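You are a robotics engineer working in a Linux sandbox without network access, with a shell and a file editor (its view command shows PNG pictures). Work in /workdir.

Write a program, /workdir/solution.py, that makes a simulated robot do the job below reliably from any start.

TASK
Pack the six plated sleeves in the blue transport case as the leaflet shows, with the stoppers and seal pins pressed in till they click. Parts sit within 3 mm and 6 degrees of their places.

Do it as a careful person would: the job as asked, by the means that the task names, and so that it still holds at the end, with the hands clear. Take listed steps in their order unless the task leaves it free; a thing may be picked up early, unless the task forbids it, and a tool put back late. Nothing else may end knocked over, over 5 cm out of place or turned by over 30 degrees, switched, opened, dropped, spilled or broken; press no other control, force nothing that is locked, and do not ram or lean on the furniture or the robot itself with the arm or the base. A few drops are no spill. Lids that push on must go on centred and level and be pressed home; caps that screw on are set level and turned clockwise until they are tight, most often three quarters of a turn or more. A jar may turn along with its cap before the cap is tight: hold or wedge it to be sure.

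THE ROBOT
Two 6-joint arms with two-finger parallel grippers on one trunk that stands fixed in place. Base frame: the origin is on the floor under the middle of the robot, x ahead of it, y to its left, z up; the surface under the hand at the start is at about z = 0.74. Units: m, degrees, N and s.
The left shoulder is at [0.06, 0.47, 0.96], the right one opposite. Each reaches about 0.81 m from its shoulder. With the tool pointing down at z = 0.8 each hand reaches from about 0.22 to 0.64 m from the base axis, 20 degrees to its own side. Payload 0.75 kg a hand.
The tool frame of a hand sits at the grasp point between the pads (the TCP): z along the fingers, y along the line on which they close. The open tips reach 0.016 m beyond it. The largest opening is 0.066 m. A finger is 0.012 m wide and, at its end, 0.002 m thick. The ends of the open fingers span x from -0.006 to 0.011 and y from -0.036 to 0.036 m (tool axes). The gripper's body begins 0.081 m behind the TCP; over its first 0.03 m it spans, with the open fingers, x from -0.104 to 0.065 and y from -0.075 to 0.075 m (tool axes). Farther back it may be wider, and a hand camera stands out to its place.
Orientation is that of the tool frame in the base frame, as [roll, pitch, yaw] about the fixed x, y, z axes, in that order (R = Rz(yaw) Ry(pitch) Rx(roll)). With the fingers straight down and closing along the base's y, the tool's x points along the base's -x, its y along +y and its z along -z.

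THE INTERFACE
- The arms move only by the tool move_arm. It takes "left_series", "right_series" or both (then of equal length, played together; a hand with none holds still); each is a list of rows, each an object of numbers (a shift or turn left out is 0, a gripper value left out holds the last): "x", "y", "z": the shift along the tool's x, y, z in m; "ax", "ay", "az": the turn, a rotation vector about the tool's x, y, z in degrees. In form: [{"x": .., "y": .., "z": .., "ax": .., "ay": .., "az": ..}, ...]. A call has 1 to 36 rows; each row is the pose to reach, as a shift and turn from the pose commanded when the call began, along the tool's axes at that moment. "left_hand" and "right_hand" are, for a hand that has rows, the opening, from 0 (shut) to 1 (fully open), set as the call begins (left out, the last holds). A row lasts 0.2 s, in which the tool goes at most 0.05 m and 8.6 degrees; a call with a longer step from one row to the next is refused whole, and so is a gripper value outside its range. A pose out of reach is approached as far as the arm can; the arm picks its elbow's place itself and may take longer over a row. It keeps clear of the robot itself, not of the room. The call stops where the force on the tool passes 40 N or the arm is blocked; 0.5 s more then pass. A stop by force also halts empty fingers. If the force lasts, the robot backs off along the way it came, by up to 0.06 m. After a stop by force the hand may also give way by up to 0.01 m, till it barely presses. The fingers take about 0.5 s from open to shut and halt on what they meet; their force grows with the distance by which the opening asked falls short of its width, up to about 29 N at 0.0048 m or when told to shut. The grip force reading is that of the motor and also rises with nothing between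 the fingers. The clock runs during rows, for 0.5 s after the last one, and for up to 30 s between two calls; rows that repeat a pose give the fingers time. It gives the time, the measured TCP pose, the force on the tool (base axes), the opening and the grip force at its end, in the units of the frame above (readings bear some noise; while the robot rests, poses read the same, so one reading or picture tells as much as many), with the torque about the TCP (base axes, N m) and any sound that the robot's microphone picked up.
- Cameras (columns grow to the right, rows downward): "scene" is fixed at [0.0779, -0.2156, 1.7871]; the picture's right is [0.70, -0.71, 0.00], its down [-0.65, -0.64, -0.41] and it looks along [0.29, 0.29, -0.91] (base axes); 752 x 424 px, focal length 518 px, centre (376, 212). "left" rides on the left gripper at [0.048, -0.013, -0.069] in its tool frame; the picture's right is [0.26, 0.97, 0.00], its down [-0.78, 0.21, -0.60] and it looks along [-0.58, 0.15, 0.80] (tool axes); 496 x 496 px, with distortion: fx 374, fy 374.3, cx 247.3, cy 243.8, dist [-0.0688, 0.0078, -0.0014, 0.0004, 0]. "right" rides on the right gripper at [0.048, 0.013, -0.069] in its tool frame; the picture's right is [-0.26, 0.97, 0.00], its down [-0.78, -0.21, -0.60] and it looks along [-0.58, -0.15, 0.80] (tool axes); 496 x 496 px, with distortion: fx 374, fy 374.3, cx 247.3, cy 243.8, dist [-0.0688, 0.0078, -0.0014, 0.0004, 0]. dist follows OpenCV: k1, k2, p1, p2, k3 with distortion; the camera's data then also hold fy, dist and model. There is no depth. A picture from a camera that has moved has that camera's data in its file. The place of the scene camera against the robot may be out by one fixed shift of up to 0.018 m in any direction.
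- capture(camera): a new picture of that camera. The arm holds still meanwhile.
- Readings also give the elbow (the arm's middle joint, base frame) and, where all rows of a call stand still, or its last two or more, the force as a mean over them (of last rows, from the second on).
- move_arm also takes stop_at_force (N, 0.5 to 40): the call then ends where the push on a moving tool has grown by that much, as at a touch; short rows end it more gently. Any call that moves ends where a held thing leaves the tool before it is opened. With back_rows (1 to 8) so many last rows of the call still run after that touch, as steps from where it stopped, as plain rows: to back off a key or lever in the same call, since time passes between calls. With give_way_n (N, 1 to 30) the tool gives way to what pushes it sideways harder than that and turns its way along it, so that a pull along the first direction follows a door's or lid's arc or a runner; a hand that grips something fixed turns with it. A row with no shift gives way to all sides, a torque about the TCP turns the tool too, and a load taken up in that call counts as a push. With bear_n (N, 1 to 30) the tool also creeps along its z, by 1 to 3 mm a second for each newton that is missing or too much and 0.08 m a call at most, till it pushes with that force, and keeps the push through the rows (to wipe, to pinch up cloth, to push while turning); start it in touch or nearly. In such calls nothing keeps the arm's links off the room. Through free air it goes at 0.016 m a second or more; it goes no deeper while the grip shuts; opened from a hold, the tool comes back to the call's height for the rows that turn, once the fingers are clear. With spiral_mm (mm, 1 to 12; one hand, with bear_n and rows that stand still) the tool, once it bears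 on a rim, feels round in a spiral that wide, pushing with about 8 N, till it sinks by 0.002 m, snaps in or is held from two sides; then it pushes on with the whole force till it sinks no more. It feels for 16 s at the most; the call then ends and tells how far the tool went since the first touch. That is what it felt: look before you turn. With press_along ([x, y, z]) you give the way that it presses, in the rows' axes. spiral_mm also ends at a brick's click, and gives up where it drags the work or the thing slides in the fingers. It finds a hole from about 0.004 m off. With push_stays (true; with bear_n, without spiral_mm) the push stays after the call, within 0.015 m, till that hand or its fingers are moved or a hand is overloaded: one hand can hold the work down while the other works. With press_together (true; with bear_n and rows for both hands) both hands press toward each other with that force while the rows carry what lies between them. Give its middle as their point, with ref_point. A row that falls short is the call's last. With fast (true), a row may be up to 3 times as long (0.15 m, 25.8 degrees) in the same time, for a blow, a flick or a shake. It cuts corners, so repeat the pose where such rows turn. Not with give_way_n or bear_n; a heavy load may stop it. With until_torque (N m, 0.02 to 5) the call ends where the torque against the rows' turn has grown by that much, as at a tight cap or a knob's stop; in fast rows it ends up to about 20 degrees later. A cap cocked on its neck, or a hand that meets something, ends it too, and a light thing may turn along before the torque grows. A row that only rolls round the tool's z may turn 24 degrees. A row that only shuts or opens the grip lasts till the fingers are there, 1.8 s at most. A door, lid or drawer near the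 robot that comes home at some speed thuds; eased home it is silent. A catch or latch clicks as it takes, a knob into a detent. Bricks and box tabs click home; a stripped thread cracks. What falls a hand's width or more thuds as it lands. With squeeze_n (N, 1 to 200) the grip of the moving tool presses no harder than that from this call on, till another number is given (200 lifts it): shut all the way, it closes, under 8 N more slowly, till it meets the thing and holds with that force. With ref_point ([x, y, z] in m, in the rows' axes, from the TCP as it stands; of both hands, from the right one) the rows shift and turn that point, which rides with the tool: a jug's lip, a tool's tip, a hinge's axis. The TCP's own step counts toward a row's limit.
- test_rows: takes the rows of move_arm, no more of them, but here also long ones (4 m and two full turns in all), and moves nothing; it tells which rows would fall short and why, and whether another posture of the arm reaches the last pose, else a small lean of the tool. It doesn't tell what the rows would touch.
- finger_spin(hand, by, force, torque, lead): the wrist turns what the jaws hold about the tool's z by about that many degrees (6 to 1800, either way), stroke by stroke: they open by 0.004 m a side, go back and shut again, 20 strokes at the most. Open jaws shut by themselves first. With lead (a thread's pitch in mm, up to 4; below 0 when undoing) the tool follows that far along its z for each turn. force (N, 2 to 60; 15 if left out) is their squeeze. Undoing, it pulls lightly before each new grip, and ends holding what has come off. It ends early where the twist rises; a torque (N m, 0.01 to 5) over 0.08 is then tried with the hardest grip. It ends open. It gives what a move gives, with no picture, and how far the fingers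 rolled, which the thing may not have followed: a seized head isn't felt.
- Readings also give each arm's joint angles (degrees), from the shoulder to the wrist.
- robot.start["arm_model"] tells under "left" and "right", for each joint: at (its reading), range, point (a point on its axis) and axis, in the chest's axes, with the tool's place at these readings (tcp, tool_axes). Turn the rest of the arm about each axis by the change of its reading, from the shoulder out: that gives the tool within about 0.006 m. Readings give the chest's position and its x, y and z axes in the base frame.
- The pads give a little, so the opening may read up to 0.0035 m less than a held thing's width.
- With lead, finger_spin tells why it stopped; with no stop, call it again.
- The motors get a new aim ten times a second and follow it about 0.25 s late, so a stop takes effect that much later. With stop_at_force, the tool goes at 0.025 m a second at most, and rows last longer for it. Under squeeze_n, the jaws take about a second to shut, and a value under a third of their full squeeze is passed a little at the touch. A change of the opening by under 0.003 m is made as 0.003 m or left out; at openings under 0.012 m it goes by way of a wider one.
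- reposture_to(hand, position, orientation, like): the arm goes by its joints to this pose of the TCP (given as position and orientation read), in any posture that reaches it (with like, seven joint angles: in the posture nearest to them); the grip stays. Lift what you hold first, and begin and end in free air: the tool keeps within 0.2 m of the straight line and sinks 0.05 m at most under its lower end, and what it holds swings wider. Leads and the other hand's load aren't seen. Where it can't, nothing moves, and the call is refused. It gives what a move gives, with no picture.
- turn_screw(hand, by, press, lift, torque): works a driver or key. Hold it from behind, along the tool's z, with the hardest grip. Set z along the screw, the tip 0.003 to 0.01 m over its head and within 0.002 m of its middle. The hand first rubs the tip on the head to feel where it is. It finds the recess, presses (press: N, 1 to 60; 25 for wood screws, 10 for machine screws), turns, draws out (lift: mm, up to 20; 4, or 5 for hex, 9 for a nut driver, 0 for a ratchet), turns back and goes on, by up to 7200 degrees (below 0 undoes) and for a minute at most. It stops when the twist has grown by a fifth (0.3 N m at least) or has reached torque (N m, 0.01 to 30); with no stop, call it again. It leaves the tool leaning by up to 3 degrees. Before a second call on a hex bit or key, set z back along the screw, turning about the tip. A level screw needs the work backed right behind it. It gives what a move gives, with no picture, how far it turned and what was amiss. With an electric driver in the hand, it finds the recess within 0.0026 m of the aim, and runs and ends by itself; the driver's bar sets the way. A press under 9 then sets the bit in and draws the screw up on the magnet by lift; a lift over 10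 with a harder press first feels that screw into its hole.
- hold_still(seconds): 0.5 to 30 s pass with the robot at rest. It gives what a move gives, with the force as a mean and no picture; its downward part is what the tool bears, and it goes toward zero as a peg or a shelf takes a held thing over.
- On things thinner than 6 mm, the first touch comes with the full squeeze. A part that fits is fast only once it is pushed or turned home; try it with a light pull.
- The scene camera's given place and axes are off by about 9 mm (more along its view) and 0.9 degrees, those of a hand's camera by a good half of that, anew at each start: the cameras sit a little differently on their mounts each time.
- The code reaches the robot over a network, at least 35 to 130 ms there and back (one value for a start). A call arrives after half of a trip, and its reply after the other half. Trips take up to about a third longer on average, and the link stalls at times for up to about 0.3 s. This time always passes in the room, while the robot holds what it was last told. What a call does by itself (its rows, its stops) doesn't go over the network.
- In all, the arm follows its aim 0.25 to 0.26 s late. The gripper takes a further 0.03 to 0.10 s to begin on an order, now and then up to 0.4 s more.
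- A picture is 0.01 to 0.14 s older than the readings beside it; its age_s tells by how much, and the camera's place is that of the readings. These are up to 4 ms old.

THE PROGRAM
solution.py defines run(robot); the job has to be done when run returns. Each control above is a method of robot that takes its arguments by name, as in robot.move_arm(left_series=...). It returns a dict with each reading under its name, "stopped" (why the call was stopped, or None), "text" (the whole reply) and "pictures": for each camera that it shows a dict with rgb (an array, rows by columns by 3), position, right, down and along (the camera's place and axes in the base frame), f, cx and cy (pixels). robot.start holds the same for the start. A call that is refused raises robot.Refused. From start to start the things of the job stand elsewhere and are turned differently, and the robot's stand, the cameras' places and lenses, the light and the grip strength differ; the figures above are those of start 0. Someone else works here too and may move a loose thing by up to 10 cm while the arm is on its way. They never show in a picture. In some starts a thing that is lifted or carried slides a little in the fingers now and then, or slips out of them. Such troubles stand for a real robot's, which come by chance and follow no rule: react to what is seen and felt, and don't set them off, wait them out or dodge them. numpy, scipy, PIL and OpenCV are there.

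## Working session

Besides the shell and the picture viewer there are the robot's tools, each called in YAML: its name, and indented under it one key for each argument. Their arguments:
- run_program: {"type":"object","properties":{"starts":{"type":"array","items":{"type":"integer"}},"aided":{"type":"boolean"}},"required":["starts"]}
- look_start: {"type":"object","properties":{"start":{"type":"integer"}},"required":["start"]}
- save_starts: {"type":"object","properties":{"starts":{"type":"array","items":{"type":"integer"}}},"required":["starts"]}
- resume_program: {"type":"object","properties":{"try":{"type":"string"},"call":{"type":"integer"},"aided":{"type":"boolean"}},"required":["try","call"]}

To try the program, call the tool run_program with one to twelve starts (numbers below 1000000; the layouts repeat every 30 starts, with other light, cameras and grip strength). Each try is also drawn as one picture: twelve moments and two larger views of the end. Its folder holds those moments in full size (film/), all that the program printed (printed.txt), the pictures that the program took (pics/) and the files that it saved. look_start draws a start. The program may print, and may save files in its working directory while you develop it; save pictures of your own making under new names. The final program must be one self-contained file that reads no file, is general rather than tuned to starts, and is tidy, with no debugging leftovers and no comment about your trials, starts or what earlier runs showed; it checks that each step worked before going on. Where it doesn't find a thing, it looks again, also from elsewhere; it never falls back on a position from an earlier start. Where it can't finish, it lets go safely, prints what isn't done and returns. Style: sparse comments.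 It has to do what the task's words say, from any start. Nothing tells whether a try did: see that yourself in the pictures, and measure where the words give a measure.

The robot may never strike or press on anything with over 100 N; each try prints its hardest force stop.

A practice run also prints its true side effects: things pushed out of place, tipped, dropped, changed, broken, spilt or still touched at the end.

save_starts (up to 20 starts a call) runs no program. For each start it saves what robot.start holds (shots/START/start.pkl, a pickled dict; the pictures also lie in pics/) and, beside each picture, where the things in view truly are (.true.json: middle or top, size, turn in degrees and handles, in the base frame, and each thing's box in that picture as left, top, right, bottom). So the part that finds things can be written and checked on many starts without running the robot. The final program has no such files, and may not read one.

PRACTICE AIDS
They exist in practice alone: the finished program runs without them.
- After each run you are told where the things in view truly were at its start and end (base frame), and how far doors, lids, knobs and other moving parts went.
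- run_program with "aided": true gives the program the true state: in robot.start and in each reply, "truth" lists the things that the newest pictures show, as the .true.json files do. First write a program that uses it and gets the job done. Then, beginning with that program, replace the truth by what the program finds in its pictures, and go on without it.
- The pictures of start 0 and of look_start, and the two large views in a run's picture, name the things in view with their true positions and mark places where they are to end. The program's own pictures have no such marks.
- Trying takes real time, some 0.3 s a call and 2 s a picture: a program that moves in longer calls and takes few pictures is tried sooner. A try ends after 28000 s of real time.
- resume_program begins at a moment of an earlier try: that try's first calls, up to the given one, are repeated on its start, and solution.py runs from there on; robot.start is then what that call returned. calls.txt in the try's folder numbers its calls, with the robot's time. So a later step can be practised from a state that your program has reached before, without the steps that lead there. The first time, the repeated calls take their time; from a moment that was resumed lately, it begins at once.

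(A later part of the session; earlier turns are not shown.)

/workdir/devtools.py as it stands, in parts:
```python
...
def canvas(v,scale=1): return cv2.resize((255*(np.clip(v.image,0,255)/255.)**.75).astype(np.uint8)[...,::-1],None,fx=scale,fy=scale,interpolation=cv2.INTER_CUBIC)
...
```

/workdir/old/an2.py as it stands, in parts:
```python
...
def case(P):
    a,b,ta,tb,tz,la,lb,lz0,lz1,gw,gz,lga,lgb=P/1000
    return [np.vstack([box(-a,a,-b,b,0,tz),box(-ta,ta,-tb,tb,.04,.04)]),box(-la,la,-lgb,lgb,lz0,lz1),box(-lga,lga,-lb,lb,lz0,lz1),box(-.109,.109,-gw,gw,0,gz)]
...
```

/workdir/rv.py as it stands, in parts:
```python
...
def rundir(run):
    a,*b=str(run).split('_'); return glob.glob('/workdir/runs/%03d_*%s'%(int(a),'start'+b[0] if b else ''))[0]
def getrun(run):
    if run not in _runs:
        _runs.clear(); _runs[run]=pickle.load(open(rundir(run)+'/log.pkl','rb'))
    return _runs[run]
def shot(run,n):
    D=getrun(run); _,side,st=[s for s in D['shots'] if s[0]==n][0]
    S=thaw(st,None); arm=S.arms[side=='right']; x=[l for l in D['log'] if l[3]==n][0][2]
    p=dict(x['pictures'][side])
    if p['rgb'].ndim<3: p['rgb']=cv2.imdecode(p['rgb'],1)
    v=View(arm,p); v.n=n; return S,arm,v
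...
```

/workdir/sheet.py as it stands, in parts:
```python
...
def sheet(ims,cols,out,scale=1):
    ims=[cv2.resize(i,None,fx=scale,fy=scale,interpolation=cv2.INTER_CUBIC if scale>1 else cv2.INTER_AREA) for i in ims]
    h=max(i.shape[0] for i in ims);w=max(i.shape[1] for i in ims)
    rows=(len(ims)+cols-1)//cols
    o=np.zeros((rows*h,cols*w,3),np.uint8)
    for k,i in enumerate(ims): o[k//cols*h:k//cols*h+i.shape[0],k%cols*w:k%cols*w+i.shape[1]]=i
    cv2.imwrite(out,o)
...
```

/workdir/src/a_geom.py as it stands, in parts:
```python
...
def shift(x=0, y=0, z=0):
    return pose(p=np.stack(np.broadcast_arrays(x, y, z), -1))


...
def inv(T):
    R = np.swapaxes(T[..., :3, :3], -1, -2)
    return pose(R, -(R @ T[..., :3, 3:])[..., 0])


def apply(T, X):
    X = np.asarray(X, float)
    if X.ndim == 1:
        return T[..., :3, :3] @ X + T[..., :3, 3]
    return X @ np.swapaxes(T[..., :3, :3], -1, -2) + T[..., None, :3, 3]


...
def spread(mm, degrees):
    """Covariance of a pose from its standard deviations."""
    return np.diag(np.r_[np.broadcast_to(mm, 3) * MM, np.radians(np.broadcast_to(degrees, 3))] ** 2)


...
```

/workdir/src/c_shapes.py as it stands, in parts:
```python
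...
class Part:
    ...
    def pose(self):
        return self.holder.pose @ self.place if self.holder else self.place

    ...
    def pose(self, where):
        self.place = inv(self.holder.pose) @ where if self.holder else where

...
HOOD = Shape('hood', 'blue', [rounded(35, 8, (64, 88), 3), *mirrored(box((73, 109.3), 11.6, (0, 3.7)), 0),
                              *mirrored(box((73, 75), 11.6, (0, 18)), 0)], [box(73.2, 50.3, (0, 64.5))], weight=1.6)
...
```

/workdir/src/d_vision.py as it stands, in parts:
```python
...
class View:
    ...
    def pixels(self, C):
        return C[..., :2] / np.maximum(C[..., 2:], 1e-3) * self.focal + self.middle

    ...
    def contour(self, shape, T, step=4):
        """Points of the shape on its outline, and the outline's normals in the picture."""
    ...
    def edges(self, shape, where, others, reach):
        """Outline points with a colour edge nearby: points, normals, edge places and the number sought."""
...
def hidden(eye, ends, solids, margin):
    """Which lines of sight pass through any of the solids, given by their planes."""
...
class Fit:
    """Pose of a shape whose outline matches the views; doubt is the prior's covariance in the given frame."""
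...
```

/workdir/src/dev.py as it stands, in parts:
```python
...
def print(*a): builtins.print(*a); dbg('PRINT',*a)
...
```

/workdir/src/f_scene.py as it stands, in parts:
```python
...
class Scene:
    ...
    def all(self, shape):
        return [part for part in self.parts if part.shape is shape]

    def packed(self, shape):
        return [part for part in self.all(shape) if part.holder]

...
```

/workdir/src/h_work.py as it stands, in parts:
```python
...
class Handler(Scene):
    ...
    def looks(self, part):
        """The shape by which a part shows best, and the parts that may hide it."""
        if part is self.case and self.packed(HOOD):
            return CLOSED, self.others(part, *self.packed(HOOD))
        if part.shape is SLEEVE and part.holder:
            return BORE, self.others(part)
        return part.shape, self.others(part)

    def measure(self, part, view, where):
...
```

```bash
cd /workdir && awk '/== call 7[0-9][0-9] /{p=1} p' runs/028_start24/out.txt | grep -v -E 'settle|TRUE|bring' | cut -c1-200 | head -120; cat rv.py
```

```text
== call 726 t 1398.2 real 1218 hood
   right [ 0.56 -0.33  0.78] goal 0 cost 7.8 skew 0 grasp [ 0.   0.  71.6] tilt 40
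   measure 730 case 160 182 [0.5 0.2 0.4 0.  0.  0.2] sd [0.25 0.57 0.35]
   measure 733 case 21 22 [-0.2  0.4  0.   0.  -0.   0. ] sd [0.86 1.82 1.34]
   measure 736 hood 95 115 [-0.1 -0.1 -0.7 -0.1  0.1 -0.1] sd [0.38 0.54 0.42]
   measure 738 hood 86 101 [ 0.7  0.7 -1.8  0.1 -0.4  0.3] sd [0.41 0.71 0.41]
   gripped 0.0153 [ 0.4  0.2 -0.7  0.   0.4 -0.1] q [   0.69   34.83   95.51   57.34   47.1  -106.83]
   in hand 747 hood [(59, 74), (69, 74), (68, 74)] [ 0.   0.1 -1.4 -0.  -0.   0. ] w 0.0153
== call 747 t 1452.9 real 1248 hood
   right [ 0.56 -0.33  0.81] goal 0 cost 6.7 skew 0 grasp [ 0.   0.  71.6] tilt 40
   in hand 750 hood [(53, 74), (69, 73), (69, 73)] [ 0.1  0.2 -1.6  0.  -0.1  0. ] w 0.0153
   off [ 0.8  0.6  2.3 -0.2 -0.1  0.1]
    lower [-0.83 -1.79 28.3 ] Fz -0.1
    lower [ 1.87 -0.8  23.08] Fz -2.7
    lower [-0.04  1.41 18.24] Fz -3.8
    lower [-0.62  1.09 17.11] Fz -3.9
    lower [-0.12 -2.39 10.55] Fz -1.4
    lower [ 1.65  0.09 11.25] Fz 1.4
    lower [0.85 0.56 7.36] Fz 1.4
    lower [-1.65 -0.64  0.78] Fz 0.9
    lower [ 0.66  0.24 27.06] Fz -0.5
    lower [-0.67 -0.88 21.81] Fz 0.6
    lower [ 0.18  0.12 15.79] Fz 0.8
    lower [-0.21 -0.46 11.2 ] Fz 0.6
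    lower [-0.51 -0.2   8.87] Fz 0.4
    lower [0.65 0.79 8.91] Fz 1.7
    lower [1.18 1.04 7.45] Fz 5.6
    lower [0.95 1.09 7.45] Fz 3.2
    lower [0.91 1.24 7.45] Fz 3.9
    lower [1.   1.42 7.43] Fz 6.4
   HOP hood 0 -0.6
   measure 782 case 60 60 [ 0.5  0.6  0.4  0.   0.  -0.1] sd [0.31 1.73 0.64]
   measure 782 hood 58 58 [-1.  -1.1 -0.1  0.   0.  -0. ] sd [0.26 1.76 0.65]
   SEAT [  -0.3    0.    19.9   -0.    -0.  -180. ]
== call 783 t 1507.2 real 1299 seal pin
  workload 2.7026880336005896 [] 0
== call 783 t 1507.2 real 1299 seal pin
   right [ 0.4  -0.15  0.75] goal 1 cost 7.0 skew 0 grasp [ 1.3  0.  24. ] tilt 60
   measure 786 seal pin 64 66 [ 0.2  0.4 -0.4  0.  -0.  -0.5] sd [0.14 0.19 0.89]
   measure 788 seal pin 78 79 [-0.3 -0.5  0.1  0.   0.   0.2] sd [0.11 0.1  0.62]
   gripped 0.0164 [ 0.5  0.  -1.  -0.7 -0.3  0.2] q [ 55.34  49.08  76.61 -24.68  71.38 -50.92]
   in hand 797 seal pin [(69, 69), (70, 70), (69, 70)] [ 0.2  0.1  0.2 -0.2 -0.1  0.3] w 0.0164
== call 797 t 1531.9 real 1313 seal pin
   right [ 0.4  -0.15  0.78] goal 1 cost 6.8 skew 0 grasp [ 1.3  0.  24. ] tilt 60
   in hand 800 seal pin [(58, 69), (59, 70), (59, 69)] [ 0.   0.   0.  -0.   0.1  0.1] w 0.0164
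   measure 800 case 142 167 [-0.2 -0.1  0.1  0.2  0.2  0.3] sd [0.21 0.25 0.25]
   off [-1.1  0.1 -1.  -0.3  0.7  0.4]
    lower [ 0.52 -0.95 13.85] Fz 2.9
    lower [-0.06 -0.59 10.95] Fz 5.6
    lower [ 0.1  -0.41 10.77] Fz 7.3
   HOP seal pin 0 12.8
   [call 816] None ['heard: snap']
    press 16 [ -0.26  -1.06 -13.86] F [ 1.2  1.8 13.2] 1
   measure 820 case 128 153 [-0.4 -0.5 -0.3  0.1  0.3  0.6] sd [0.24 0.27 0.26]
   measure 820 seal pin 55 55 [-0.3 -0.5  1.4 -0.   0.  -0. ] sd [0.1  0.72 0.19]
   SEAT [  99.3   -1.    10.1   -0.    -0.  -170.3]
== call 821 t 1565.8 real 1359 seal pin
   left [ 0.35 -0.11  0.75] goal 0 cost 9.9 skew 0 grasp [ 1.1 -0.  24. ] tilt 50
   measure 826 seal pin 59 63 [-0.1 -0.9  0.5 -0.  -0.   0.7] sd [0.51 0.46 0.71]
   measure 828 seal pin 53 75 [ 0.3  0.5  0.2 -0.  -0.1 -0. ] sd [0.54 0.24 0.51]
   gripped 0.0165 [ 0.3 -0.1 -0.   0.   0.4 -0.7] q [-71.7   55.07  68.75  49.42  33.82 -74.84]
   in hand 836 seal pin [(19, 35), (19, 35), (30, 34)] [-0.9 -0.   2.3  2.9  8.8  2.7] w 0.0165
== call 836 t 1599.9 real 1379 seal pin
   left [ 0.35 -0.11  0.77] goal 0 cost 7.4 skew 0 grasp [ 1.1 -0.  24. ] tilt 50
   in hand 839 seal pin [(19, 33), (19, 33), (25, 37)] [ 0.  0. -0. -0.  0. -0.] w 0.0165
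   measure 839 case 24 95 [ 2.6 -0.1  0.3  0.   0.   0. ] sd [1.37 0.29 1.35]
   off [-1.4 -1.  -1.6  0.1  0.4 -0.6]
    lower [-0.82 -0.12 11.4 ] Fz 2.5
    lower [-0.41 -0.48 10.22] Fz 6.0
    lower [-0.04 -0.82 10.13] Fz 9.4
   HOP seal pin 0 12.1
    press 22 [-3.33 -2.98 -4.47] F [-0.9 -3.7 22.8] 0
   in hand 855 seal pin [(1, 32), (18, 38), (25, 41)] [ 2.3  0.1  0.2 -0.3 -2.3 -0.2] w 0.0165
   measure 855 case 18 98 [ 2.4  0.2  0.4  0.  -0.   0.3] sd [1.41 0.3  1.38]
== call 855 t 1630.7 real 1416 seal pin
TROUBLE 855 lost sight of the case
   measure 858 case 40 66 [ 0.9  0.9  0.3 -0.  -0.  -0.8] sd [0.4  0.83 1.2 ]
   sought case [0.45 0.08 0.76] -> [(array([0.45, 0.08, 0.76]), np.float64(0.0))]
== call 863 t 1656.3 real 1434 seal pin
   left [0.41 0.26 0.89] goal 0 cost 7.4 skew 0 grasp [ 1.1 -0.  24. ] tilt 50
   in hand 865 seal pin [(1, 32), (18, 38), (24, 42)] [ 2.3  0.1  0.4 -0.2 -1.1 -0. ] w 0.0165
   measure 865 case 21 92 [ 0.9 -0.7  0.2  0.   0.   0.5] sd [1.25 0.3  1.4 ]
== call 865 t 1664.1 real 1440 seal pin
TROUBLE 865 lost sight of the case
   measure 868 case 132 171 [-0.3 -0.5 -0.  -0.   0.1  0.3] sd [1.05 0.28 0.92]
   sought case [0.45 0.08 0.76] -> [(array([0.45, 0.08, 0.76]), np.float64(0.0))]
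== call 874 t 1703.1 real 1466 seal pin
   left [0.41 0.26 0.89] goal 0 cost 7.8 skew 0 grasp [ 1.1 -0.  24. ] tilt 50
   in hand 876 seal pin [(1, 32), (19, 38), (25, 42)] [ 2.3  0.1  0.3 -0.2 -1.1  0. ] w 0.0165
   measure 876 case 19 98 [ 1.  -0.3  0.1  0.  -0.   0.1] sd [1.37 0.31 1.38]
== call 876 t 1710.8 real 1472 seal pin
TROUBLE 876 lost sight of the case
   measure 879 case 142 172 [-0.2  0.2 -0.  -0.   0.1 -0. ] sd [0.91 0.27 0.81]
   sought case [0.45 0.08 0.76] -> [(array([0.45, 0.08, 0.76]), np.float64(0.0))]
== call 885 t 1749.9 real 1499 seal pin
   left [0.41 0.26 0.89] goal 0 cost 7.9 skew 0 grasp [ 1.1 -0.  24. ] tilt 50
   in hand 887 seal pin [(1, 32), (19, 38), (25, 41)] [ 2.3  0.   0.3 -0.2 -1.8 -0.1] w 0.0164
   measure 887 case 20 94 [ 1.2 -0.4  0.2  0.  -0.   0. ] sd [1.31 0.31 1.39]
== call 887 t 1757.6 real 1505 seal pin
TROUBLE 887 lost sight of the case
   measure 890 case 136 168 [ 0.3 -0.2  0.  -0.1  0.  -0. ] sd [0.98 0.27 0.85]
   sought case [0.45 0.08 0.76] -> [(array([0.45, 0.08, 0.76]), np.float64(0.0))]
== call 896 t 1796.6 real 1532 seal pin
   left [0.41 0.26 0.89] goal 0 cost 7.8 skew 0 grasp [ 1.1 -0.  24. ] tilt 50
   in hand 898 seal pin [(1, 32), (20, 37), (25, 41)] [ 2.3  0.1  0.4 -0.2 -1.2  0. ] w 0.0164
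   measure 898 case 22 101 [ 0.8 -0.1  0.5  0.1  0.  -0.2] sd [1.17 0.3  1.15]
== call 898 t 1804.5 real 1538 seal pin
TROUBLE 898 lost sight of the case
   measure 901 case 147 170 [-0.1 -0.4 -0.  -0.1  0.  -0. ] sd [0.89 0.27 0.79]
   sought case [0.45 0.08 0.76] -> [(array([0.45, 0.08, 0.76]), np.float64(0.0))]
== call 907 t 1843.5 real 1564 seal pin
   left [0.41 0.26 0.89] goal 0 cost 7.5 skew 0 grasp [ 1.1 -0.  24. ] tilt 50
   in hand 909 seal pin [(1, 32), (18, 36), (23, 40)] [ 2.3  0.   0.5 -0.2 -0.9 -0.1] w 0.0163
   measure 909 case 24 100 [1.2 0.3 0.3 0.1 0.  0.3] sd [1.32 0.3  1.36]
== call 909 t 1851.2 real 1570 seal pin
TROUBLE 909 lost sight of the case
   measure 912 case 139 165 [ 0.2  0.2  0.  -0.1  0.1 -0.1] sd [0.95 0.28 0.83]
   sought case [0.45 0.08 0.76] -> [(array([0.45, 0.08, 0.76]), np.float64(0.0))]
== call 918 t 1890.3 real 1596 seal pin
   left [0.4  0.26 0.89] goal 0 cost 8.1 skew 0 grasp [ 1.1 -0.  24. ] tilt 50
# rv.py run cols scale call...  : overlay of believed state on the pictures
from devtools import *
import glob,sys
exec('\n'.join(open(f).read() for f in sorted(glob.glob('/workdir/src/[a-z]_*.py'))+['/workdir/src/dev.py']))
Scene.see=_see
del print
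def dbg(*a): print(*a)
_runs={}
def rundir(run):
    a,*b=str(run).split('_'); return glob.glob('/workdir/runs/%03d_*%s'%(int(a),'start'+b[0] if b else ''))[0]
def getrun(run):
    if run not in _runs:
        _runs.clear(); _runs[run]=pickle.load(open(rundir(run)+'/log.pkl','rb'))
    return _runs[run]
def shot(run,n):
    D=getrun(run); _,side,st=[s for s in D['shots'] if s[0]==n][0]
    S=thaw(st,None); arm=S.arms[side=='right']; x=[l for l in D['log'] if l[3]==n][0][2]
    p=dict(x['pictures'][side])
    if p['rgb'].ndim<3: p['rgb']=cv2.imdecode(p['rgb'],1)
    v=View(arm,p); v.n=n; return S,arm,v
def draw(run,n,scale=1,raw=False):
    S,arm,v=shot(run,n)
    P=[p for p in S.others() if p.shape is not LEAFLET and apply(v.from_world,p.centre)[2]>0 and norm(p.centre-v.pose[:3,3])<.45]
    im=canvas(v,scale) if raw else overlay(v,P,scale); cv2.putText(im,str(n),(5,20),0,.7,(0,255,0),2); return im
if __name__=='__main__':
    run,cols,scale=sys.argv[1],int(sys.argv[2]),float(sys.argv[3])
    sheet([draw(run,abs(int(n)),1,int(n)<0) for n in sys.argv[4:]],cols,'v/a.png',scale)
```

```bash
cd /workdir && python3 rv.py 28_24 3 0.9 -836 836 839 -797 797 800 && echo ok
```

```text
ok
```

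View /workdir/v/a.png

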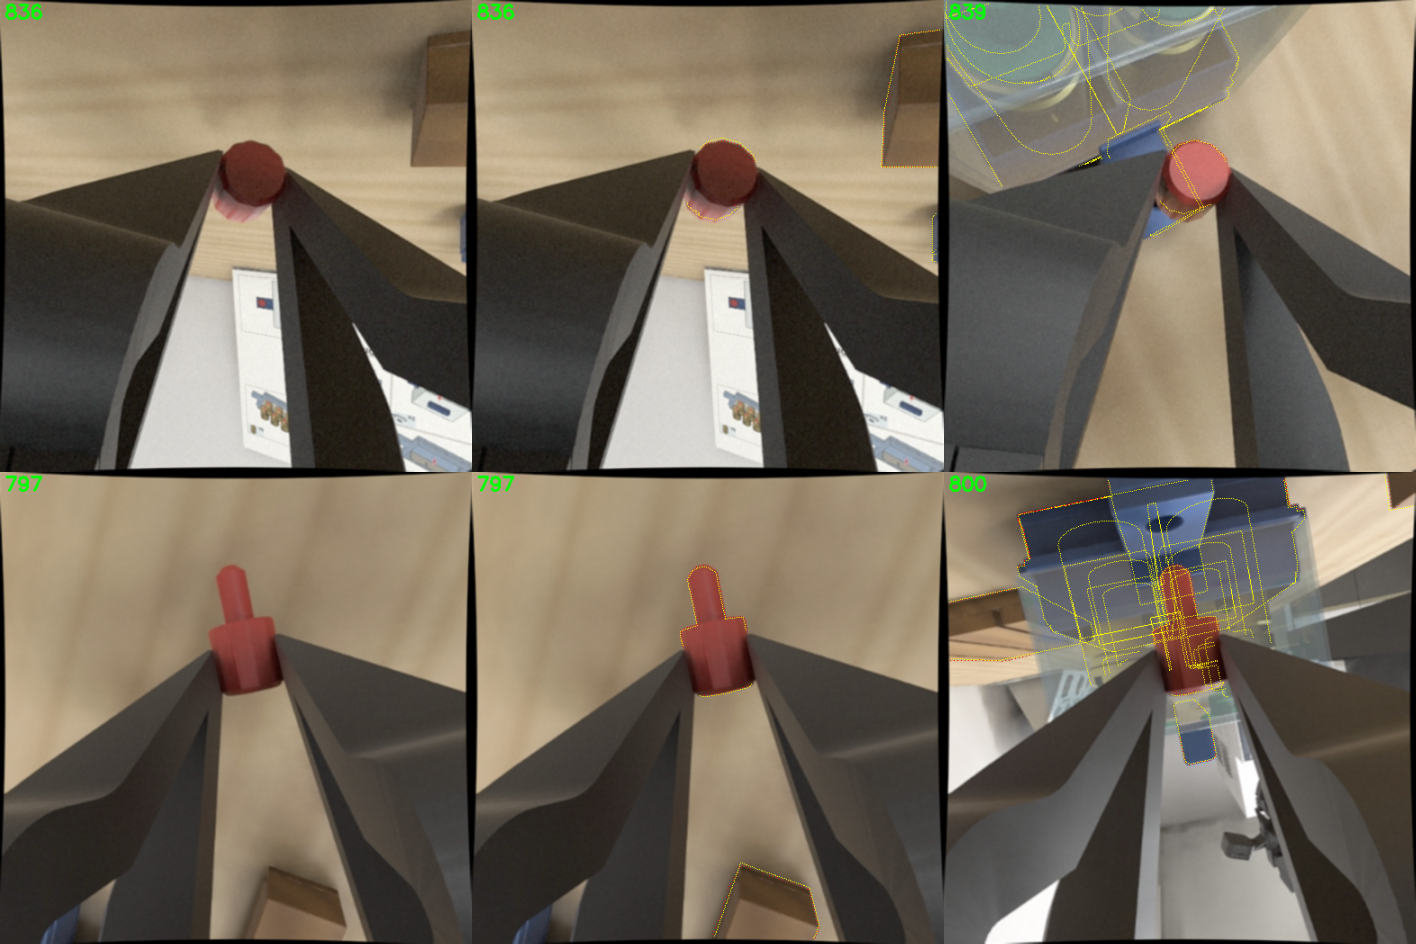

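```bash
cd /workdir && grep -h -A1 -E "^   gripped 0.016" runs/02[3-8]_*/out.txt | grep "in hand" | grep "seal pin" | sed -E 's/.*pin \[\(([0-9]+), ([0-9]+)\).*/\2/' | sort -n | tr '\n' ' '; echo; for d in runs/02[3-8]_*; do awk -v d=$d '/in hand .* seal pin/{s=$0} /HOP seal pin/{print d, $0, s}' $d/out.txt | cut -c6-130; done | grep -E "\([0-9]+, [2-4][0-9]\), " | head -40
cat > t40.py <<'EOF'
from rv import *
def pts(run,n):
    S,arm,v=shot(run,n)
    shape,others=S.looks(S.case); where=S.case.pose
    fit=Fit(shape, where, [v], others, shift(*apply(where, shape.centre)), spread((4, 4, 1.5), (.4,.4,3)), (24, 12, 6, 3, 3), spread(0, 0))
    im=canvas(v,1.4)
    T=v.from_world@fit.pose
    X,N=v.contour(shape,T); eye=v.pose[:3,3]
    keep=~hidden(apply(inv(fit.pose),eye),X,shape.planes[len(shape.solids):],-0.0006)
    for x in v.pixels(apply(T,X[keep])): cv2.circle(im,tuple((x*1.4).astype(int)),2,(0,0,255),-1)
    X,N,e,s=v.edges(shape,fit.pose,others,3)
    for x in v.pixels(apply(T,X)): cv2.circle(im,tuple((x*1.4).astype(int)),2,(0,255,0),-1)
    print(n,fit.hits,fit.sought); return im
sheet([pts(a.split(':')[0],int(a.split(':')[1])) for a in sys.argv[1:]],2,'v/a.png',1)
EOF
python3 t40.py 28_24:839 28_24:800 && echo ok
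```

```text
26 30 30 31 31 32 32 32 32 32 33 34 34 34 35 35 35 35 35 36 36 36 37 37 37 38 38 39 41 43 43 43 44 45 45 46 48 50 51 51 52 53 53 54 55 55 55 55 56 56 56 56 57 57 58 58 58 58 59 59 59 59 59 59 59 60 60 60 61 61 61 61 61 61 62 62 62 63 63 63 64 64 65 65 65 66 66 66 66 66 66 67 67 67 68 68 68 68 69 69 69 69 70 71 71 72 72 73 74 
023_start2    HOP seal pin 0 10.7    in hand 762 seal pin [(21, 33), (26, 37), (27, 37)] [ 0.   0.  -0.1  0.  -0.4  0. ] w 0.
023_start5    HOP seal pin 0 12.0    in hand 816 seal pin [(21, 36), (25, 37), (27, 37)] [ 0.1 -0.   0.1 -0.  -0.3 -0. ] w 0.
024_start12    HOP seal pin 0 12.1    in hand 879 seal pin [(31, 37), (33, 37), (32, 40)] [ 0.  0.  0. -0. -0. -0.] w 0.0164
024_start9    HOP seal pin 0 11.9    in hand 800 seal pin [(27, 32), (27, 32), (31, 37)] [-0.1  0.  -0.2  0.  -0.5 -0. ] w 0.
025_start27    HOP seal pin 0 11.0    in hand 799 seal pin [(30, 36), (30, 36), (30, 36)] [-0.  0.  0. -0.  0. -0.] w 0.0164
025_start28    HOP seal pin 5 14.8    in hand 1069 seal pin [(26, 32), (32, 32), (32, 32)] [ 1.  -0.   0.8 -0.   1.2 -0.3] w 
025_start28    HOP seal pin 6 10.8    in hand 1076 seal pin [(32, 32), (32, 32), (32, 32)] [-0.  -0.   0.   0.   0.1 -0. ] w 
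025_start29    HOP seal pin 0 16.6    in hand 1012 seal pin [(34, 39), (34, 38), (34, 38)] [ 0.1 -0.  -0.  -0.  -0.4  0. ] w 
025_start29    HOP seal pin 1 16.2    in hand 1017 seal pin [(33, 39), (32, 38), (33, 38)] [-0.  -0.  -0.   0.  -0.3  0. ] w 
025_start29    HOP seal pin 2 16.6    in hand 1022 seal pin [(34, 39), (33, 38), (33, 38)] [ 0.  -0.  -0.   0.  -0.1  0. ] w 
025_start29    HOP seal pin 3 12.3    in hand 1028 seal pin [(33, 39), (33, 39), (33, 39)] [ 0. -0. -0.  0. -0.  0.] w 0.0164
027_start0    HOP seal pin 5 12.7    in hand 932 seal pin [(27, 33), (26, 33), (27, 33)] [ 0.1  0.   0.   0.  -0.2  0. ] w 0.
027_start14    HOP seal pin 0 4.0    in hand 876 seal pin [(33, 36), (33, 36), (34, 36)] [ 0.  -0.  -0.   0.  -0.2  0. ] w 0.
027_start15    HOP seal pin 0 4.7    in hand 856 seal pin [(30, 34), (31, 34), (31, 34)] [-0.  -0.  -0.   0.  -0.1  0. ] w 0.
027_start17    HOP seal pin 0 10.4    in hand 875 seal pin [(28, 39), (28, 39), (28, 38)] [ 0.   0.   0.   0.   0.1 -0. ] w 0
027_start8    HOP seal pin 0 4.7    in hand 778 seal pin [(33, 36), (33, 36), (38, 41)] [ 0.   0.  -0.1  0.  -0.5 -0. ] w 0.0
028_start19    HOP seal pin 0 15.3    in hand 937 seal pin [(24, 38), (24, 38), (25, 39)] [ 0.1 -0.   0.1 -0.   0.2 -0. ] w 0
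028_start19    HOP seal pin 1 15.3    in hand 946 seal pin [(25, 38), (24, 38), (24, 39)] [ 0.  -0.   0.   0.   0.1 -0. ] w 0
028_start19    HOP seal pin 2 13.2    in hand 953 seal pin [(24, 38), (24, 38), (24, 39)] [-0. -0. -0.  0.  0. -0.] w 0.0166
028_start22    HOP seal pin 0 10.6    in hand 858 seal pin [(30, 32), (30, 32), (30, 32)] [-0.  -0.  -0.   0.  -0.2  0. ] w 0
028_start24    HOP seal pin 0 12.1    in hand 839 seal pin [(19, 33), (19, 33), (25, 37)] [ 0.  0. -0. -0.  0. -0.] w 0.0165
839 24 95
800 144 167
ok
```

View /workdir/v/a.png

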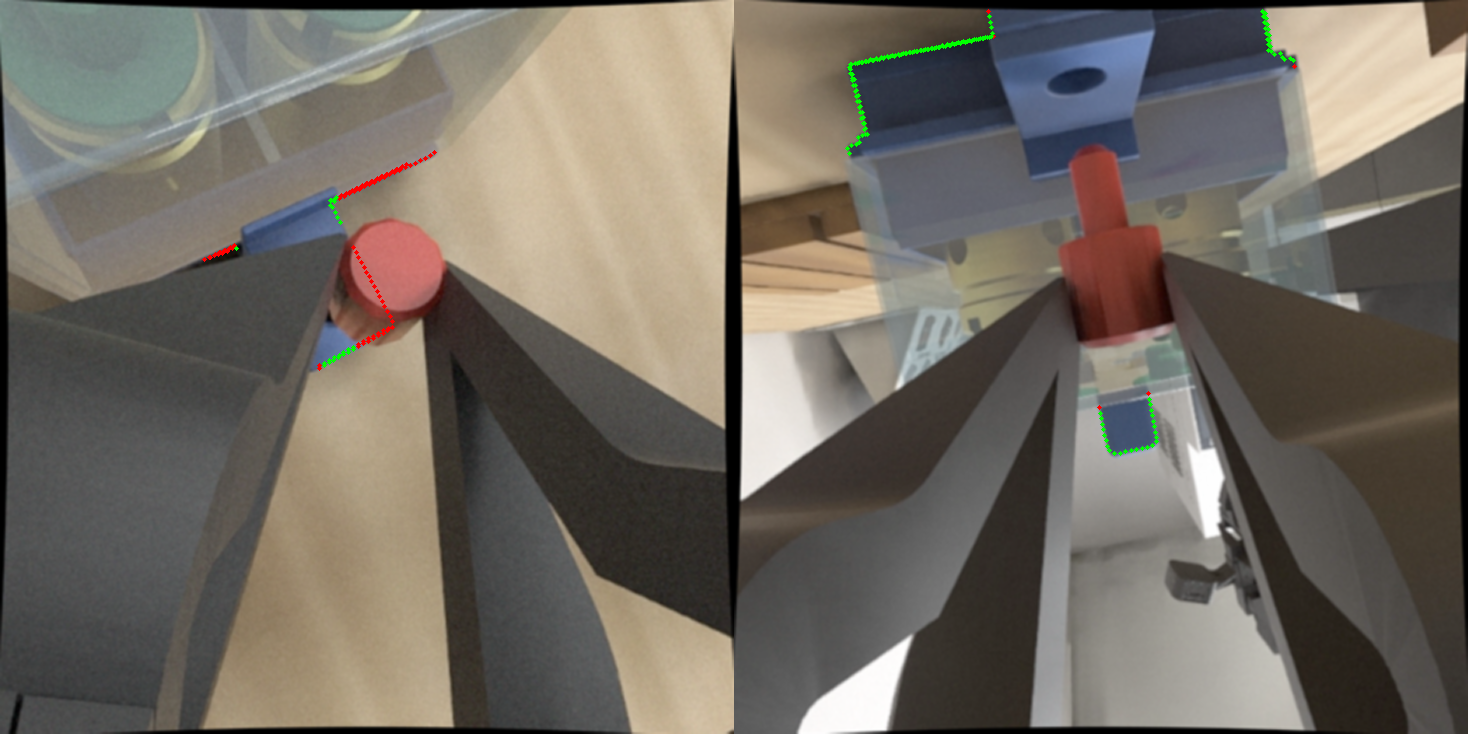

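```bash
cd /workdir && cat > t41.py <<'EOF'
from rv import *
import re
import rv
def dbg(*a): pass
rv.dbg=dbg
_h=rv.hidden
M=[-0.0006]
def hidden2(eye,ends,solids,margin): return _h(eye,ends,solids,M[0] if margin==-0.0006 else margin)
rv.hidden=hidden2
for run in sys.argv[1:]:
    L=open(rundir(run)+'/out.txt').read().split('\n'); D=getrun(run); ok={s[0] for s in D['shots'] if s[2] is not None}
    k=[i for i,l in enumerate(L) if l.startswith('== call') and l.endswith('hood')][0]
    for l in L[k:]:
        m=re.match(r'   measure (\d+) (case|hood) ',l)
        if not m or int(m[1]) not in ok: continue
        S,arm,v=shot(run,int(m[1]))
        part=S.case if m[2]=='case' else S.all(HOOD)[0]
        if part is S.case and not S.packed(HOOD): continue
        out=[]
        for M[0] in (-0.0006,0.0003,0.001):
            f=S.measure(part,v,part.pose); out.append('%3d/%3d %.2f %s'%(f.hits,f.sought,f.share,(f.change[:3]*1e3).round(1)))
        print(run,m[1],m[2],' | '.join(out))
EOF
(python3 t41.py 28_24 28_19 27_8 > v/o1.txt &  python3 t41.py 27_0 27_14 28_22 > v/o2.txt; wait); cat v/o1.txt v/o2.txt | awk '!/28_24 (8[7-9]|9)/'
```

```text
28_24 736 hood  94/115 0.82 [-0.1 -0.2 -0.7] |  82/ 88 0.93 [-0.   0.  -0.7] |  82/ 87 0.94 [-0.   0.  -0.7]
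28_24 738 hood  86/101 0.85 [ 0.6  0.6 -1.8] |  86/101 0.85 [ 0.6  0.6 -1.8] |  86/101 0.85 [ 0.6  0.6 -1.8]
28_24 782 case  60/ 60 1.00 [0.5 0.6 0.4] |  60/ 60 1.00 [0.5 0.6 0.4] |  60/ 60 1.00 [0.5 0.6 0.4]
28_24 782 hood  58/ 58 1.00 [-0.2 -0.   0.6] |  58/ 58 1.00 [-0.2 -0.   0.6] |  58/ 58 1.00 [-0.2 -0.   0.6]
28_24 800 case 144/167 0.86 [-0.2 -0.1  0.1] | 143/163 0.88 [-0.2 -0.1  0.1] | 139/159 0.87 [-0.2 -0.1  0.1]
28_24 820 case 127/152 0.84 [-0.4 -0.5 -0.3] | 124/149 0.83 [-0.4 -0.5 -0.3] | 123/146 0.84 [-0.4 -0.5 -0.3]
28_24 839 case  24/ 95 0.25 [ 2.6 -0.1  0.3] |  21/ 49 0.43 [ 2.1 -0.1  0.2] |  19/ 26 0.73 [2.  0.  0.2]
28_24 855 case  19/ 98 0.19 [2.5 0.2 0.4] |  18/ 52 0.35 [1.9 0.3 0.3] |  15/ 31 0.48 [1.  0.3 0.1]
28_24 865 case  21/ 92 0.23 [ 0.8 -0.7  0.2] |  18/ 47 0.38 [ 0.7 -0.7  0.2] |  16/ 26 0.62 [ 0.6 -0.6  0.1]
28_19 790 hood  85/103 0.83 [ 0.7  0.7 -0.6] |  81/ 84 0.96 [ 0.8  0.8 -0.6] |  74/ 78 0.95 [ 0.8  0.8 -0.6]
28_19 792 hood 107/109 0.98 [ 0.2  0.3 -0.8] | 107/109 0.98 [ 0.2  0.3 -0.8] | 107/109 0.98 [ 0.2  0.3 -0.8]
28_19 829 case  38/ 38 1.00 [0.4 1.5 0. ] |  38/ 38 1.00 [0.4 1.5 0. ] |  38/ 38 1.00 [0.4 1.5 0. ]
28_19 829 hood  37/ 37 1.00 [0.2 0.6 0.1] |  37/ 37 1.00 [0.2 0.6 0.1] |  37/ 37 1.00 [0.2 0.6 0.1]
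28_19 873 case  53/ 93 0.57 [-1.1 -1.6  0.3] |  52/ 62 0.84 [-1.  -2.   0.1] |  50/ 57 0.88 [-1.1 -1.9  0.2]
28_19 891 case  43/ 58 0.74 [ 0.1 -0.2  0.3] |  45/ 55 0.82 [ 0.1 -0.2  0.3] |  41/ 53 0.77 [ 0.1 -0.1  0.3]
28_19 933 case  31/ 87 0.36 [-1.2  2.1  0. ] |  31/ 51 0.61 [-1.2  2.1  0. ] |  31/ 34 0.91 [-1.2  2.1  0. ]
28_19 937 case  33/ 76 0.43 [-1.3  1.7  0. ] |  33/ 56 0.59 [-1.3  1.7  0. ] |  33/ 35 0.94 [-1.3  1.7  0. ]
28_19 946 case  33/ 78 0.42 [-1.6  2.1  0.1] |  33/ 74 0.45 [-1.6  2.1  0.1] |  33/ 38 0.87 [-1.6  2.1  0.1]
28_19 953 case  33/ 84 0.39 [-2.2  2.2  0.1] |  33/ 78 0.42 [-2.2  2.2  0.1] |  33/ 36 0.92 [-2.2  2.2  0.1]
28_19 969 case  36/114 0.32 [-2.3  1.4  0.1] |  36/ 80 0.45 [-2.3  1.4  0.1] |  36/ 64 0.56 [-2.3  1.4  0.1]
27_8 686 hood 103/117 0.88 [-0.3  0.7  0. ] | 100/102 0.98 [-0.3  0.7  0. ] |  92/ 94 0.98 [-0.3  0.8  0.1]
27_8 688 hood 111/111 1.00 [-0.7 -0.9  0.8] | 111/111 1.00 [-0.7 -0.9  0.8] | 111/111 1.00 [-0.7 -0.9  0.8]
27_8 717 hood  82/101 0.81 [ 1.3 -2.5  0. ] |  74/ 79 0.94 [ 1.4 -2.5 -0. ] |  68/ 73 0.93 [ 1.4 -2.6 -0.1]
27_8 719 hood  91/108 0.84 [-0.8  0.3  0.3] |  91/108 0.84 [-0.8  0.3  0.3] |  80/ 96 0.83 [-0.7  0.2  0.3]
27_8 760 case  39/ 54 0.72 [ 0.6 -0.1 -0.7] |  39/ 54 0.72 [ 0.6 -0.1 -0.7] |  39/ 54 0.72 [ 0.6 -0.1 -0.7]
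27_8 760 hood  38/ 52 0.73 [ 0.8 -0.3 -0.5] |  38/ 52 0.73 [ 0.8 -0.3 -0.5] |  38/ 52 0.73 [ 0.8 -0.3 -0.5]
27_8 778 case  39/ 87 0.45 [-0.5 -1.  -0. ] |  39/ 83 0.47 [-0.5 -1.  -0. ] |  39/ 40 0.97 [-0.5 -1.  -0. ]
27_8 799 case  45/124 0.36 [-0.7 -1.1  0. ] |  45/ 83 0.54 [-0.6 -0.9  0. ] |  46/ 65 0.71 [-0.6 -1.   0. ]
27_8 840 case  43/ 47 0.91 [-0.9  1.  -0.3] |  39/ 45 0.87 [-0.9  1.  -0.2] |  39/ 45 0.87 [-0.9  1.  -0.2]
27_8 847 case  43/ 55 0.78 [ 0.5  0.7 -0.4] |  45/ 54 0.83 [ 0.5  0.8 -0.4] |  44/ 53 0.83 [ 0.6  0.8 -0.4]
27_8 853 case  49/ 57 0.86 [ 0.4  0.2 -0.4] |  48/ 56 0.86 [ 0.3 -0.1 -0.2] |  46/ 55 0.84 [ 0.4 -0.1 -0.1]
27_8 857 case  35/ 44 0.80 [-0.3  0.1 -0.4] |  39/ 44 0.89 [-0.2  0.  -0.3] |  37/ 42 0.88 [-0.2  0.  -0.3]
27_8 863 case  40/ 45 0.89 [ 0.4  0.4 -0.5] |  38/ 42 0.90 [ 0.3  0.2 -0.4] |  37/ 41 0.90 [ 0.3  0.2 -0.4]
27_8 871 case  34/ 42 0.81 [-0.3 -0.2 -0.2] |  33/ 40 0.82 [-0.3 -0.2 -0.2] |  33/ 40 0.82 [-0.3 -0.2 -0.2]
27_8 879 case  40/ 44 0.91 [ 0.3  0.6 -0.5] |  38/ 43 0.88 [ 0.3  0.5 -0.4] |  37/ 42 0.88 [ 0.3  0.5 -0.4]
27_8 887 case  39/ 53 0.74 [ 0.5  0.5 -0.1] |  42/ 52 0.81 [ 0.4  0.5 -0.1] |  41/ 51 0.80 [ 0.5  0.5 -0.1]
27_8 892 case  35/ 44 0.80 [-0.2 -0.2 -0.8] |  34/ 42 0.81 [-0.2 -0.3 -0.6] |  33/ 41 0.80 [-0.2 -0.3 -0.6]
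27_8 898 case  34/ 43 0.79 [ 0.3  0.3 -0.5] |  31/ 40 0.78 [ 0.3  0.1 -0.4] |  31/ 40 0.78 [ 0.4  0.1 -0.4]
27_8 910 case  37/ 41 0.90 [-0.1  0.4 -0.6] |  34/ 39 0.87 [-0.3 -0.1 -0.3] |  36/ 39 0.92 [-0.1 -0.  -0.3]
27_8 918 case  37/ 42 0.88 [ 0.2  0.5 -0.8] |  34/ 41 0.83 [ 0.2  0.4 -0.7] |  33/ 40 0.82 [ 0.2  0.3 -0.5]
27_8 925 case  38/ 43 0.88 [ 0.7  0.4 -0.2] |  39/ 41 0.95 [ 0.6  0.6 -0.5] |  35/ 40 0.88 [ 0.6  0.5 -0.5]
27_8 934 case  34/ 43 0.79 [-0.3  0.  -0.5] |  34/ 41 0.83 [-0.3  0.  -0.5] |  34/ 41 0.83 [-0.4 -0.  -0.4]
27_8 939 case  34/ 42 0.81 [ 0.2  0.1 -0.7] |  32/ 42 0.76 [ 0.3  0.1 -0.7] |  31/ 41 0.76 [ 0.3 -0.  -0.5]
27_8 948 case  39/ 51 0.76 [ 0.5  0.7 -0.2] |  39/ 49 0.80 [ 0.5  1.  -0.4] |  39/ 48 0.81 [ 0.5  0.8 -0.3]
27_8 977 case  32/ 41 0.78 [-0.4  0.2 -0.4] |  31/ 39 0.79 [-0.4  0.  -0.3] |  31/ 38 0.82 [-0.5 -0.  -0.4]
27_8 982 case  34/ 39 0.87 [ 0.  -0.2 -0.7] |  33/ 37 0.89 [-0.  -0.4 -0.6] |  32/ 36 0.89 [-0.  -0.4 -0.6]
27_8 990 case  28/ 38 0.74 [-0.  -0.1  0.1] |  28/ 37 0.76 [ 0.   0.3 -0.2] |  27/ 36 0.75 [ 0.1  0.3 -0.2]
27_8 994 case  26/ 36 0.72 [ 0.5  0.6 -0.3] |  26/ 34 0.76 [ 0.5  0.6 -0.3] |  26/ 34 0.76 [ 0.5  0.6 -0.3]
27_8 1003 case  32/ 37 0.86 [-0.   0.3 -0.3] |  33/ 35 0.94 [-0.   0.2 -0.2] |  30/ 34 0.88 [-0.1  0.2 -0.3]
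27_8 1011 case  29/ 36 0.81 [ 0.1  0.3 -0.4] |  28/ 32 0.88 [-0.  -0.1 -0.2] |  28/ 32 0.88 [-0.  -0.3 -0.1]
27_8 1021 case  32/ 40 0.80 [ 0.7  0.1 -0.2] |  32/ 40 0.80 [ 0.7  0.1 -0.2] |  32/ 40 0.80 [ 0.7  0.1 -0.2]
27_8 1030 case  33/ 37 0.89 [ 0.3 -0.3 -0.2] |  33/ 37 0.89 [ 0.3 -0.3 -0.2] |  33/ 37 0.89 [ 0.3 -0.3 -0.2]
27_8 1037 case  35/ 42 0.83 [ 0.3  0.9 -0.4] |  35/ 42 0.83 [ 0.3  0.9 -0.4] |  35/ 42 0.83 [ 0.3  0.9 -0.4]
27_8 1052 case   8/  8 1.00 [-0.3 -0.6 -0.2] |   8/  8 1.00 [-0.3 -0.6 -0.2] |   8/  8 1.00 [-0.3 -0.6 -0.2]
27_0 779 hood 115/116 0.99 [ 0.4  0.5 -0.2] | 114/114 1.00 [ 0.4  0.5 -0.3] | 111/112 0.99 [ 0.4  0.5 -0.3]
27_0 781 hood 153/153 1.00 [ 0.1 -0.   0.7] | 151/151 1.00 [ 0.1 -0.   0.7] | 150/150 1.00 [ 0.1 -0.   0.7]
27_0 818 case  29/ 37 0.78 [0.7 0.8 0.8] |  28/ 33 0.85 [0.9 0.8 0.7] |  21/ 28 0.75 [0.8 0.6 0.3]
27_0 818 hood  12/ 12 1.00 [ 0.   0.2 -0. ] |  12/ 12 1.00 [ 0.   0.2 -0. ] |  12/ 12 1.00 [ 0.   0.2 -0. ]
27_0 859 case 206/252 0.82 [-0.2 -0.7  0. ] | 206/249 0.83 [-0.2 -0.8  0. ] | 200/242 0.83 [-0.2 -0.8  0. ]
27_0 873 case 165/204 0.81 [0.  0.2 0. ] | 163/190 0.86 [ 0.1  0.3 -0.1] | 162/187 0.87 [ 0.1  0.3 -0.1]
27_0 932 case  65/ 79 0.82 [ 0.3 -0.8  0.1] |  65/ 77 0.84 [ 0.3 -0.8  0.1] |  64/ 74 0.86 [ 0.3 -0.8  0.1]
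27_0 945 case  51/ 72 0.71 [0.1 0.2 0.3] |  51/ 71 0.72 [0.1 0.2 0.3] |  52/ 70 0.74 [0.1 0.2 0.3]
27_14 720 hood 100/115 0.87 [ 0.6  0.7 -0.6] |  97/ 99 0.98 [ 0.6  1.1 -0.8] |  91/ 93 0.98 [ 0.6  1.  -0.6]
27_14 722 hood 111/111 1.00 [-0.1 -0.4 -1.1] | 111/111 1.00 [-0.1 -0.4 -1.1] | 111/111 1.00 [-0.1 -0.4 -1.1]
27_14 747 hood  75/108 0.69 [-0.7 -0.5  0.1] |  62/ 82 0.76 [-0.7 -0.5  0.1] |  62/ 82 0.76 [-0.7 -0.4  0.1]
27_14 749 hood  88/113 0.78 [-0.6  0.3 -0.2] |  88/113 0.78 [-0.6  0.3 -0.2] |  76/101 0.75 [-0.4  0.3 -0.3]
27_14 791 case  37/ 45 0.82 [ 1.3 -1.2 -0.7] |  37/ 45 0.82 [ 1.3 -1.2 -0.7] |  37/ 45 0.82 [ 1.3 -1.2 -0.7]
27_14 791 hood  37/ 45 0.82 [ 1.  -1.4 -0.6] |  37/ 45 0.82 [ 1.  -1.4 -0.6] |  37/ 45 0.82 [ 1.  -1.4 -0.6]
27_14 809 case  22/ 53 0.42 [-2.3  0.7  0. ] |  23/ 50 0.46 [-2.1  1.  -0. ] |  23/ 33 0.70 [-2.2  0.9 -0. ]
27_14 826 case  22/ 51 0.43 [-1.6  1.2 -0.1] |  22/ 49 0.45 [-1.6  1.2 -0.1] |  22/ 33 0.67 [-1.6  1.2 -0.1]
27_14 868 case  15/ 53 0.28 [-0.3  1.7 -0.6] |  15/ 51 0.29 [-0.2  1.8 -0.7] |  16/ 31 0.52 [ 0.3  1.9 -0.5]
27_14 872 case  32/ 70 0.46 [-2.   0.2 -0.1] |  31/ 55 0.56 [-2.   0.2 -0.1] |  31/ 35 0.89 [-2.   0.2 -0.1]
27_14 876 case  33/ 73 0.45 [-2.   0.6 -0.1] |  33/ 57 0.58 [-1.9  0.7 -0.1] |  32/ 37 0.86 [-2.   0.6 -0.1]
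27_14 905 case  35/ 84 0.42 [-1.3 -0.1 -0.1] |  35/ 83 0.42 [-1.3 -0.1 -0.1] |  35/ 65 0.54 [-1.3 -0.1 -0.1]
28_22 714 hood 103/117 0.88 [-0.   0.4 -0.4] | 100/103 0.97 [-0.   0.4 -0.4] |  93/ 95 0.98 [-0.   0.4 -0.3]
28_22 716 hood 107/121 0.88 [ 0.2  1.8 -1.9] | 107/121 0.88 [ 0.2  1.8 -1.9] | 107/121 0.88 [ 0.2  1.8 -1.9]
28_22 739 hood  72/ 89 0.81 [ 0.8 -0.6  0.3] |  60/ 64 0.94 [ 0.8 -0.6  0.4] |  58/ 61 0.95 [ 0.8 -0.5  0.4]
28_22 741 hood 105/105 1.00 [-0.5  0.3  1.3] | 105/105 1.00 [-0.5  0.3  1.3] | 105/105 1.00 [-0.5  0.3  1.3]
28_22 779 case  50/ 50 1.00 [ 0.1 -0.6  0.2] |  50/ 50 1.00 [ 0.1 -0.6  0.2] |  50/ 50 1.00 [ 0.1 -0.6  0.2]
28_22 779 hood  49/ 49 1.00 [ 0.1  0.3 -0.2] |  49/ 49 1.00 [ 0.1  0.3 -0.2] |  49/ 49 1.00 [ 0.1  0.3 -0.2]
28_22 797 case  50/ 93 0.54 [-0.7 -0.1  0.4] |  50/ 64 0.78 [-0.7 -0.1  0.4] |  50/ 66 0.76 [-1.1 -0.3  0.4]
28_22 811 case  59/ 78 0.76 [-0.2 -0.2  0.8] |  57/ 63 0.90 [-0.2 -0.1  0.7] |  57/ 62 0.92 [-0.2 -0.1  0.7]
28_22 854 case  67/147 0.46 [-0.   1.8 -0.3] |  67/145 0.46 [-0.   1.8 -0.3] |  67/132 0.51 [-0.   1.8 -0.3]
28_22 858 case  39/ 70 0.56 [-0.1  1.9 -0.2] |  39/ 68 0.57 [-0.1  1.9 -0.2] |  39/ 60 0.65 [-0.1  1.9 -0.2]
28_22 874 case  58/ 95 0.61 [-1.  -0.4 -1.7] |  58/ 94 0.62 [-1.  -0.4 -1.7] |  58/ 87 0.67 [-1.  -0.4 -1.7]
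```

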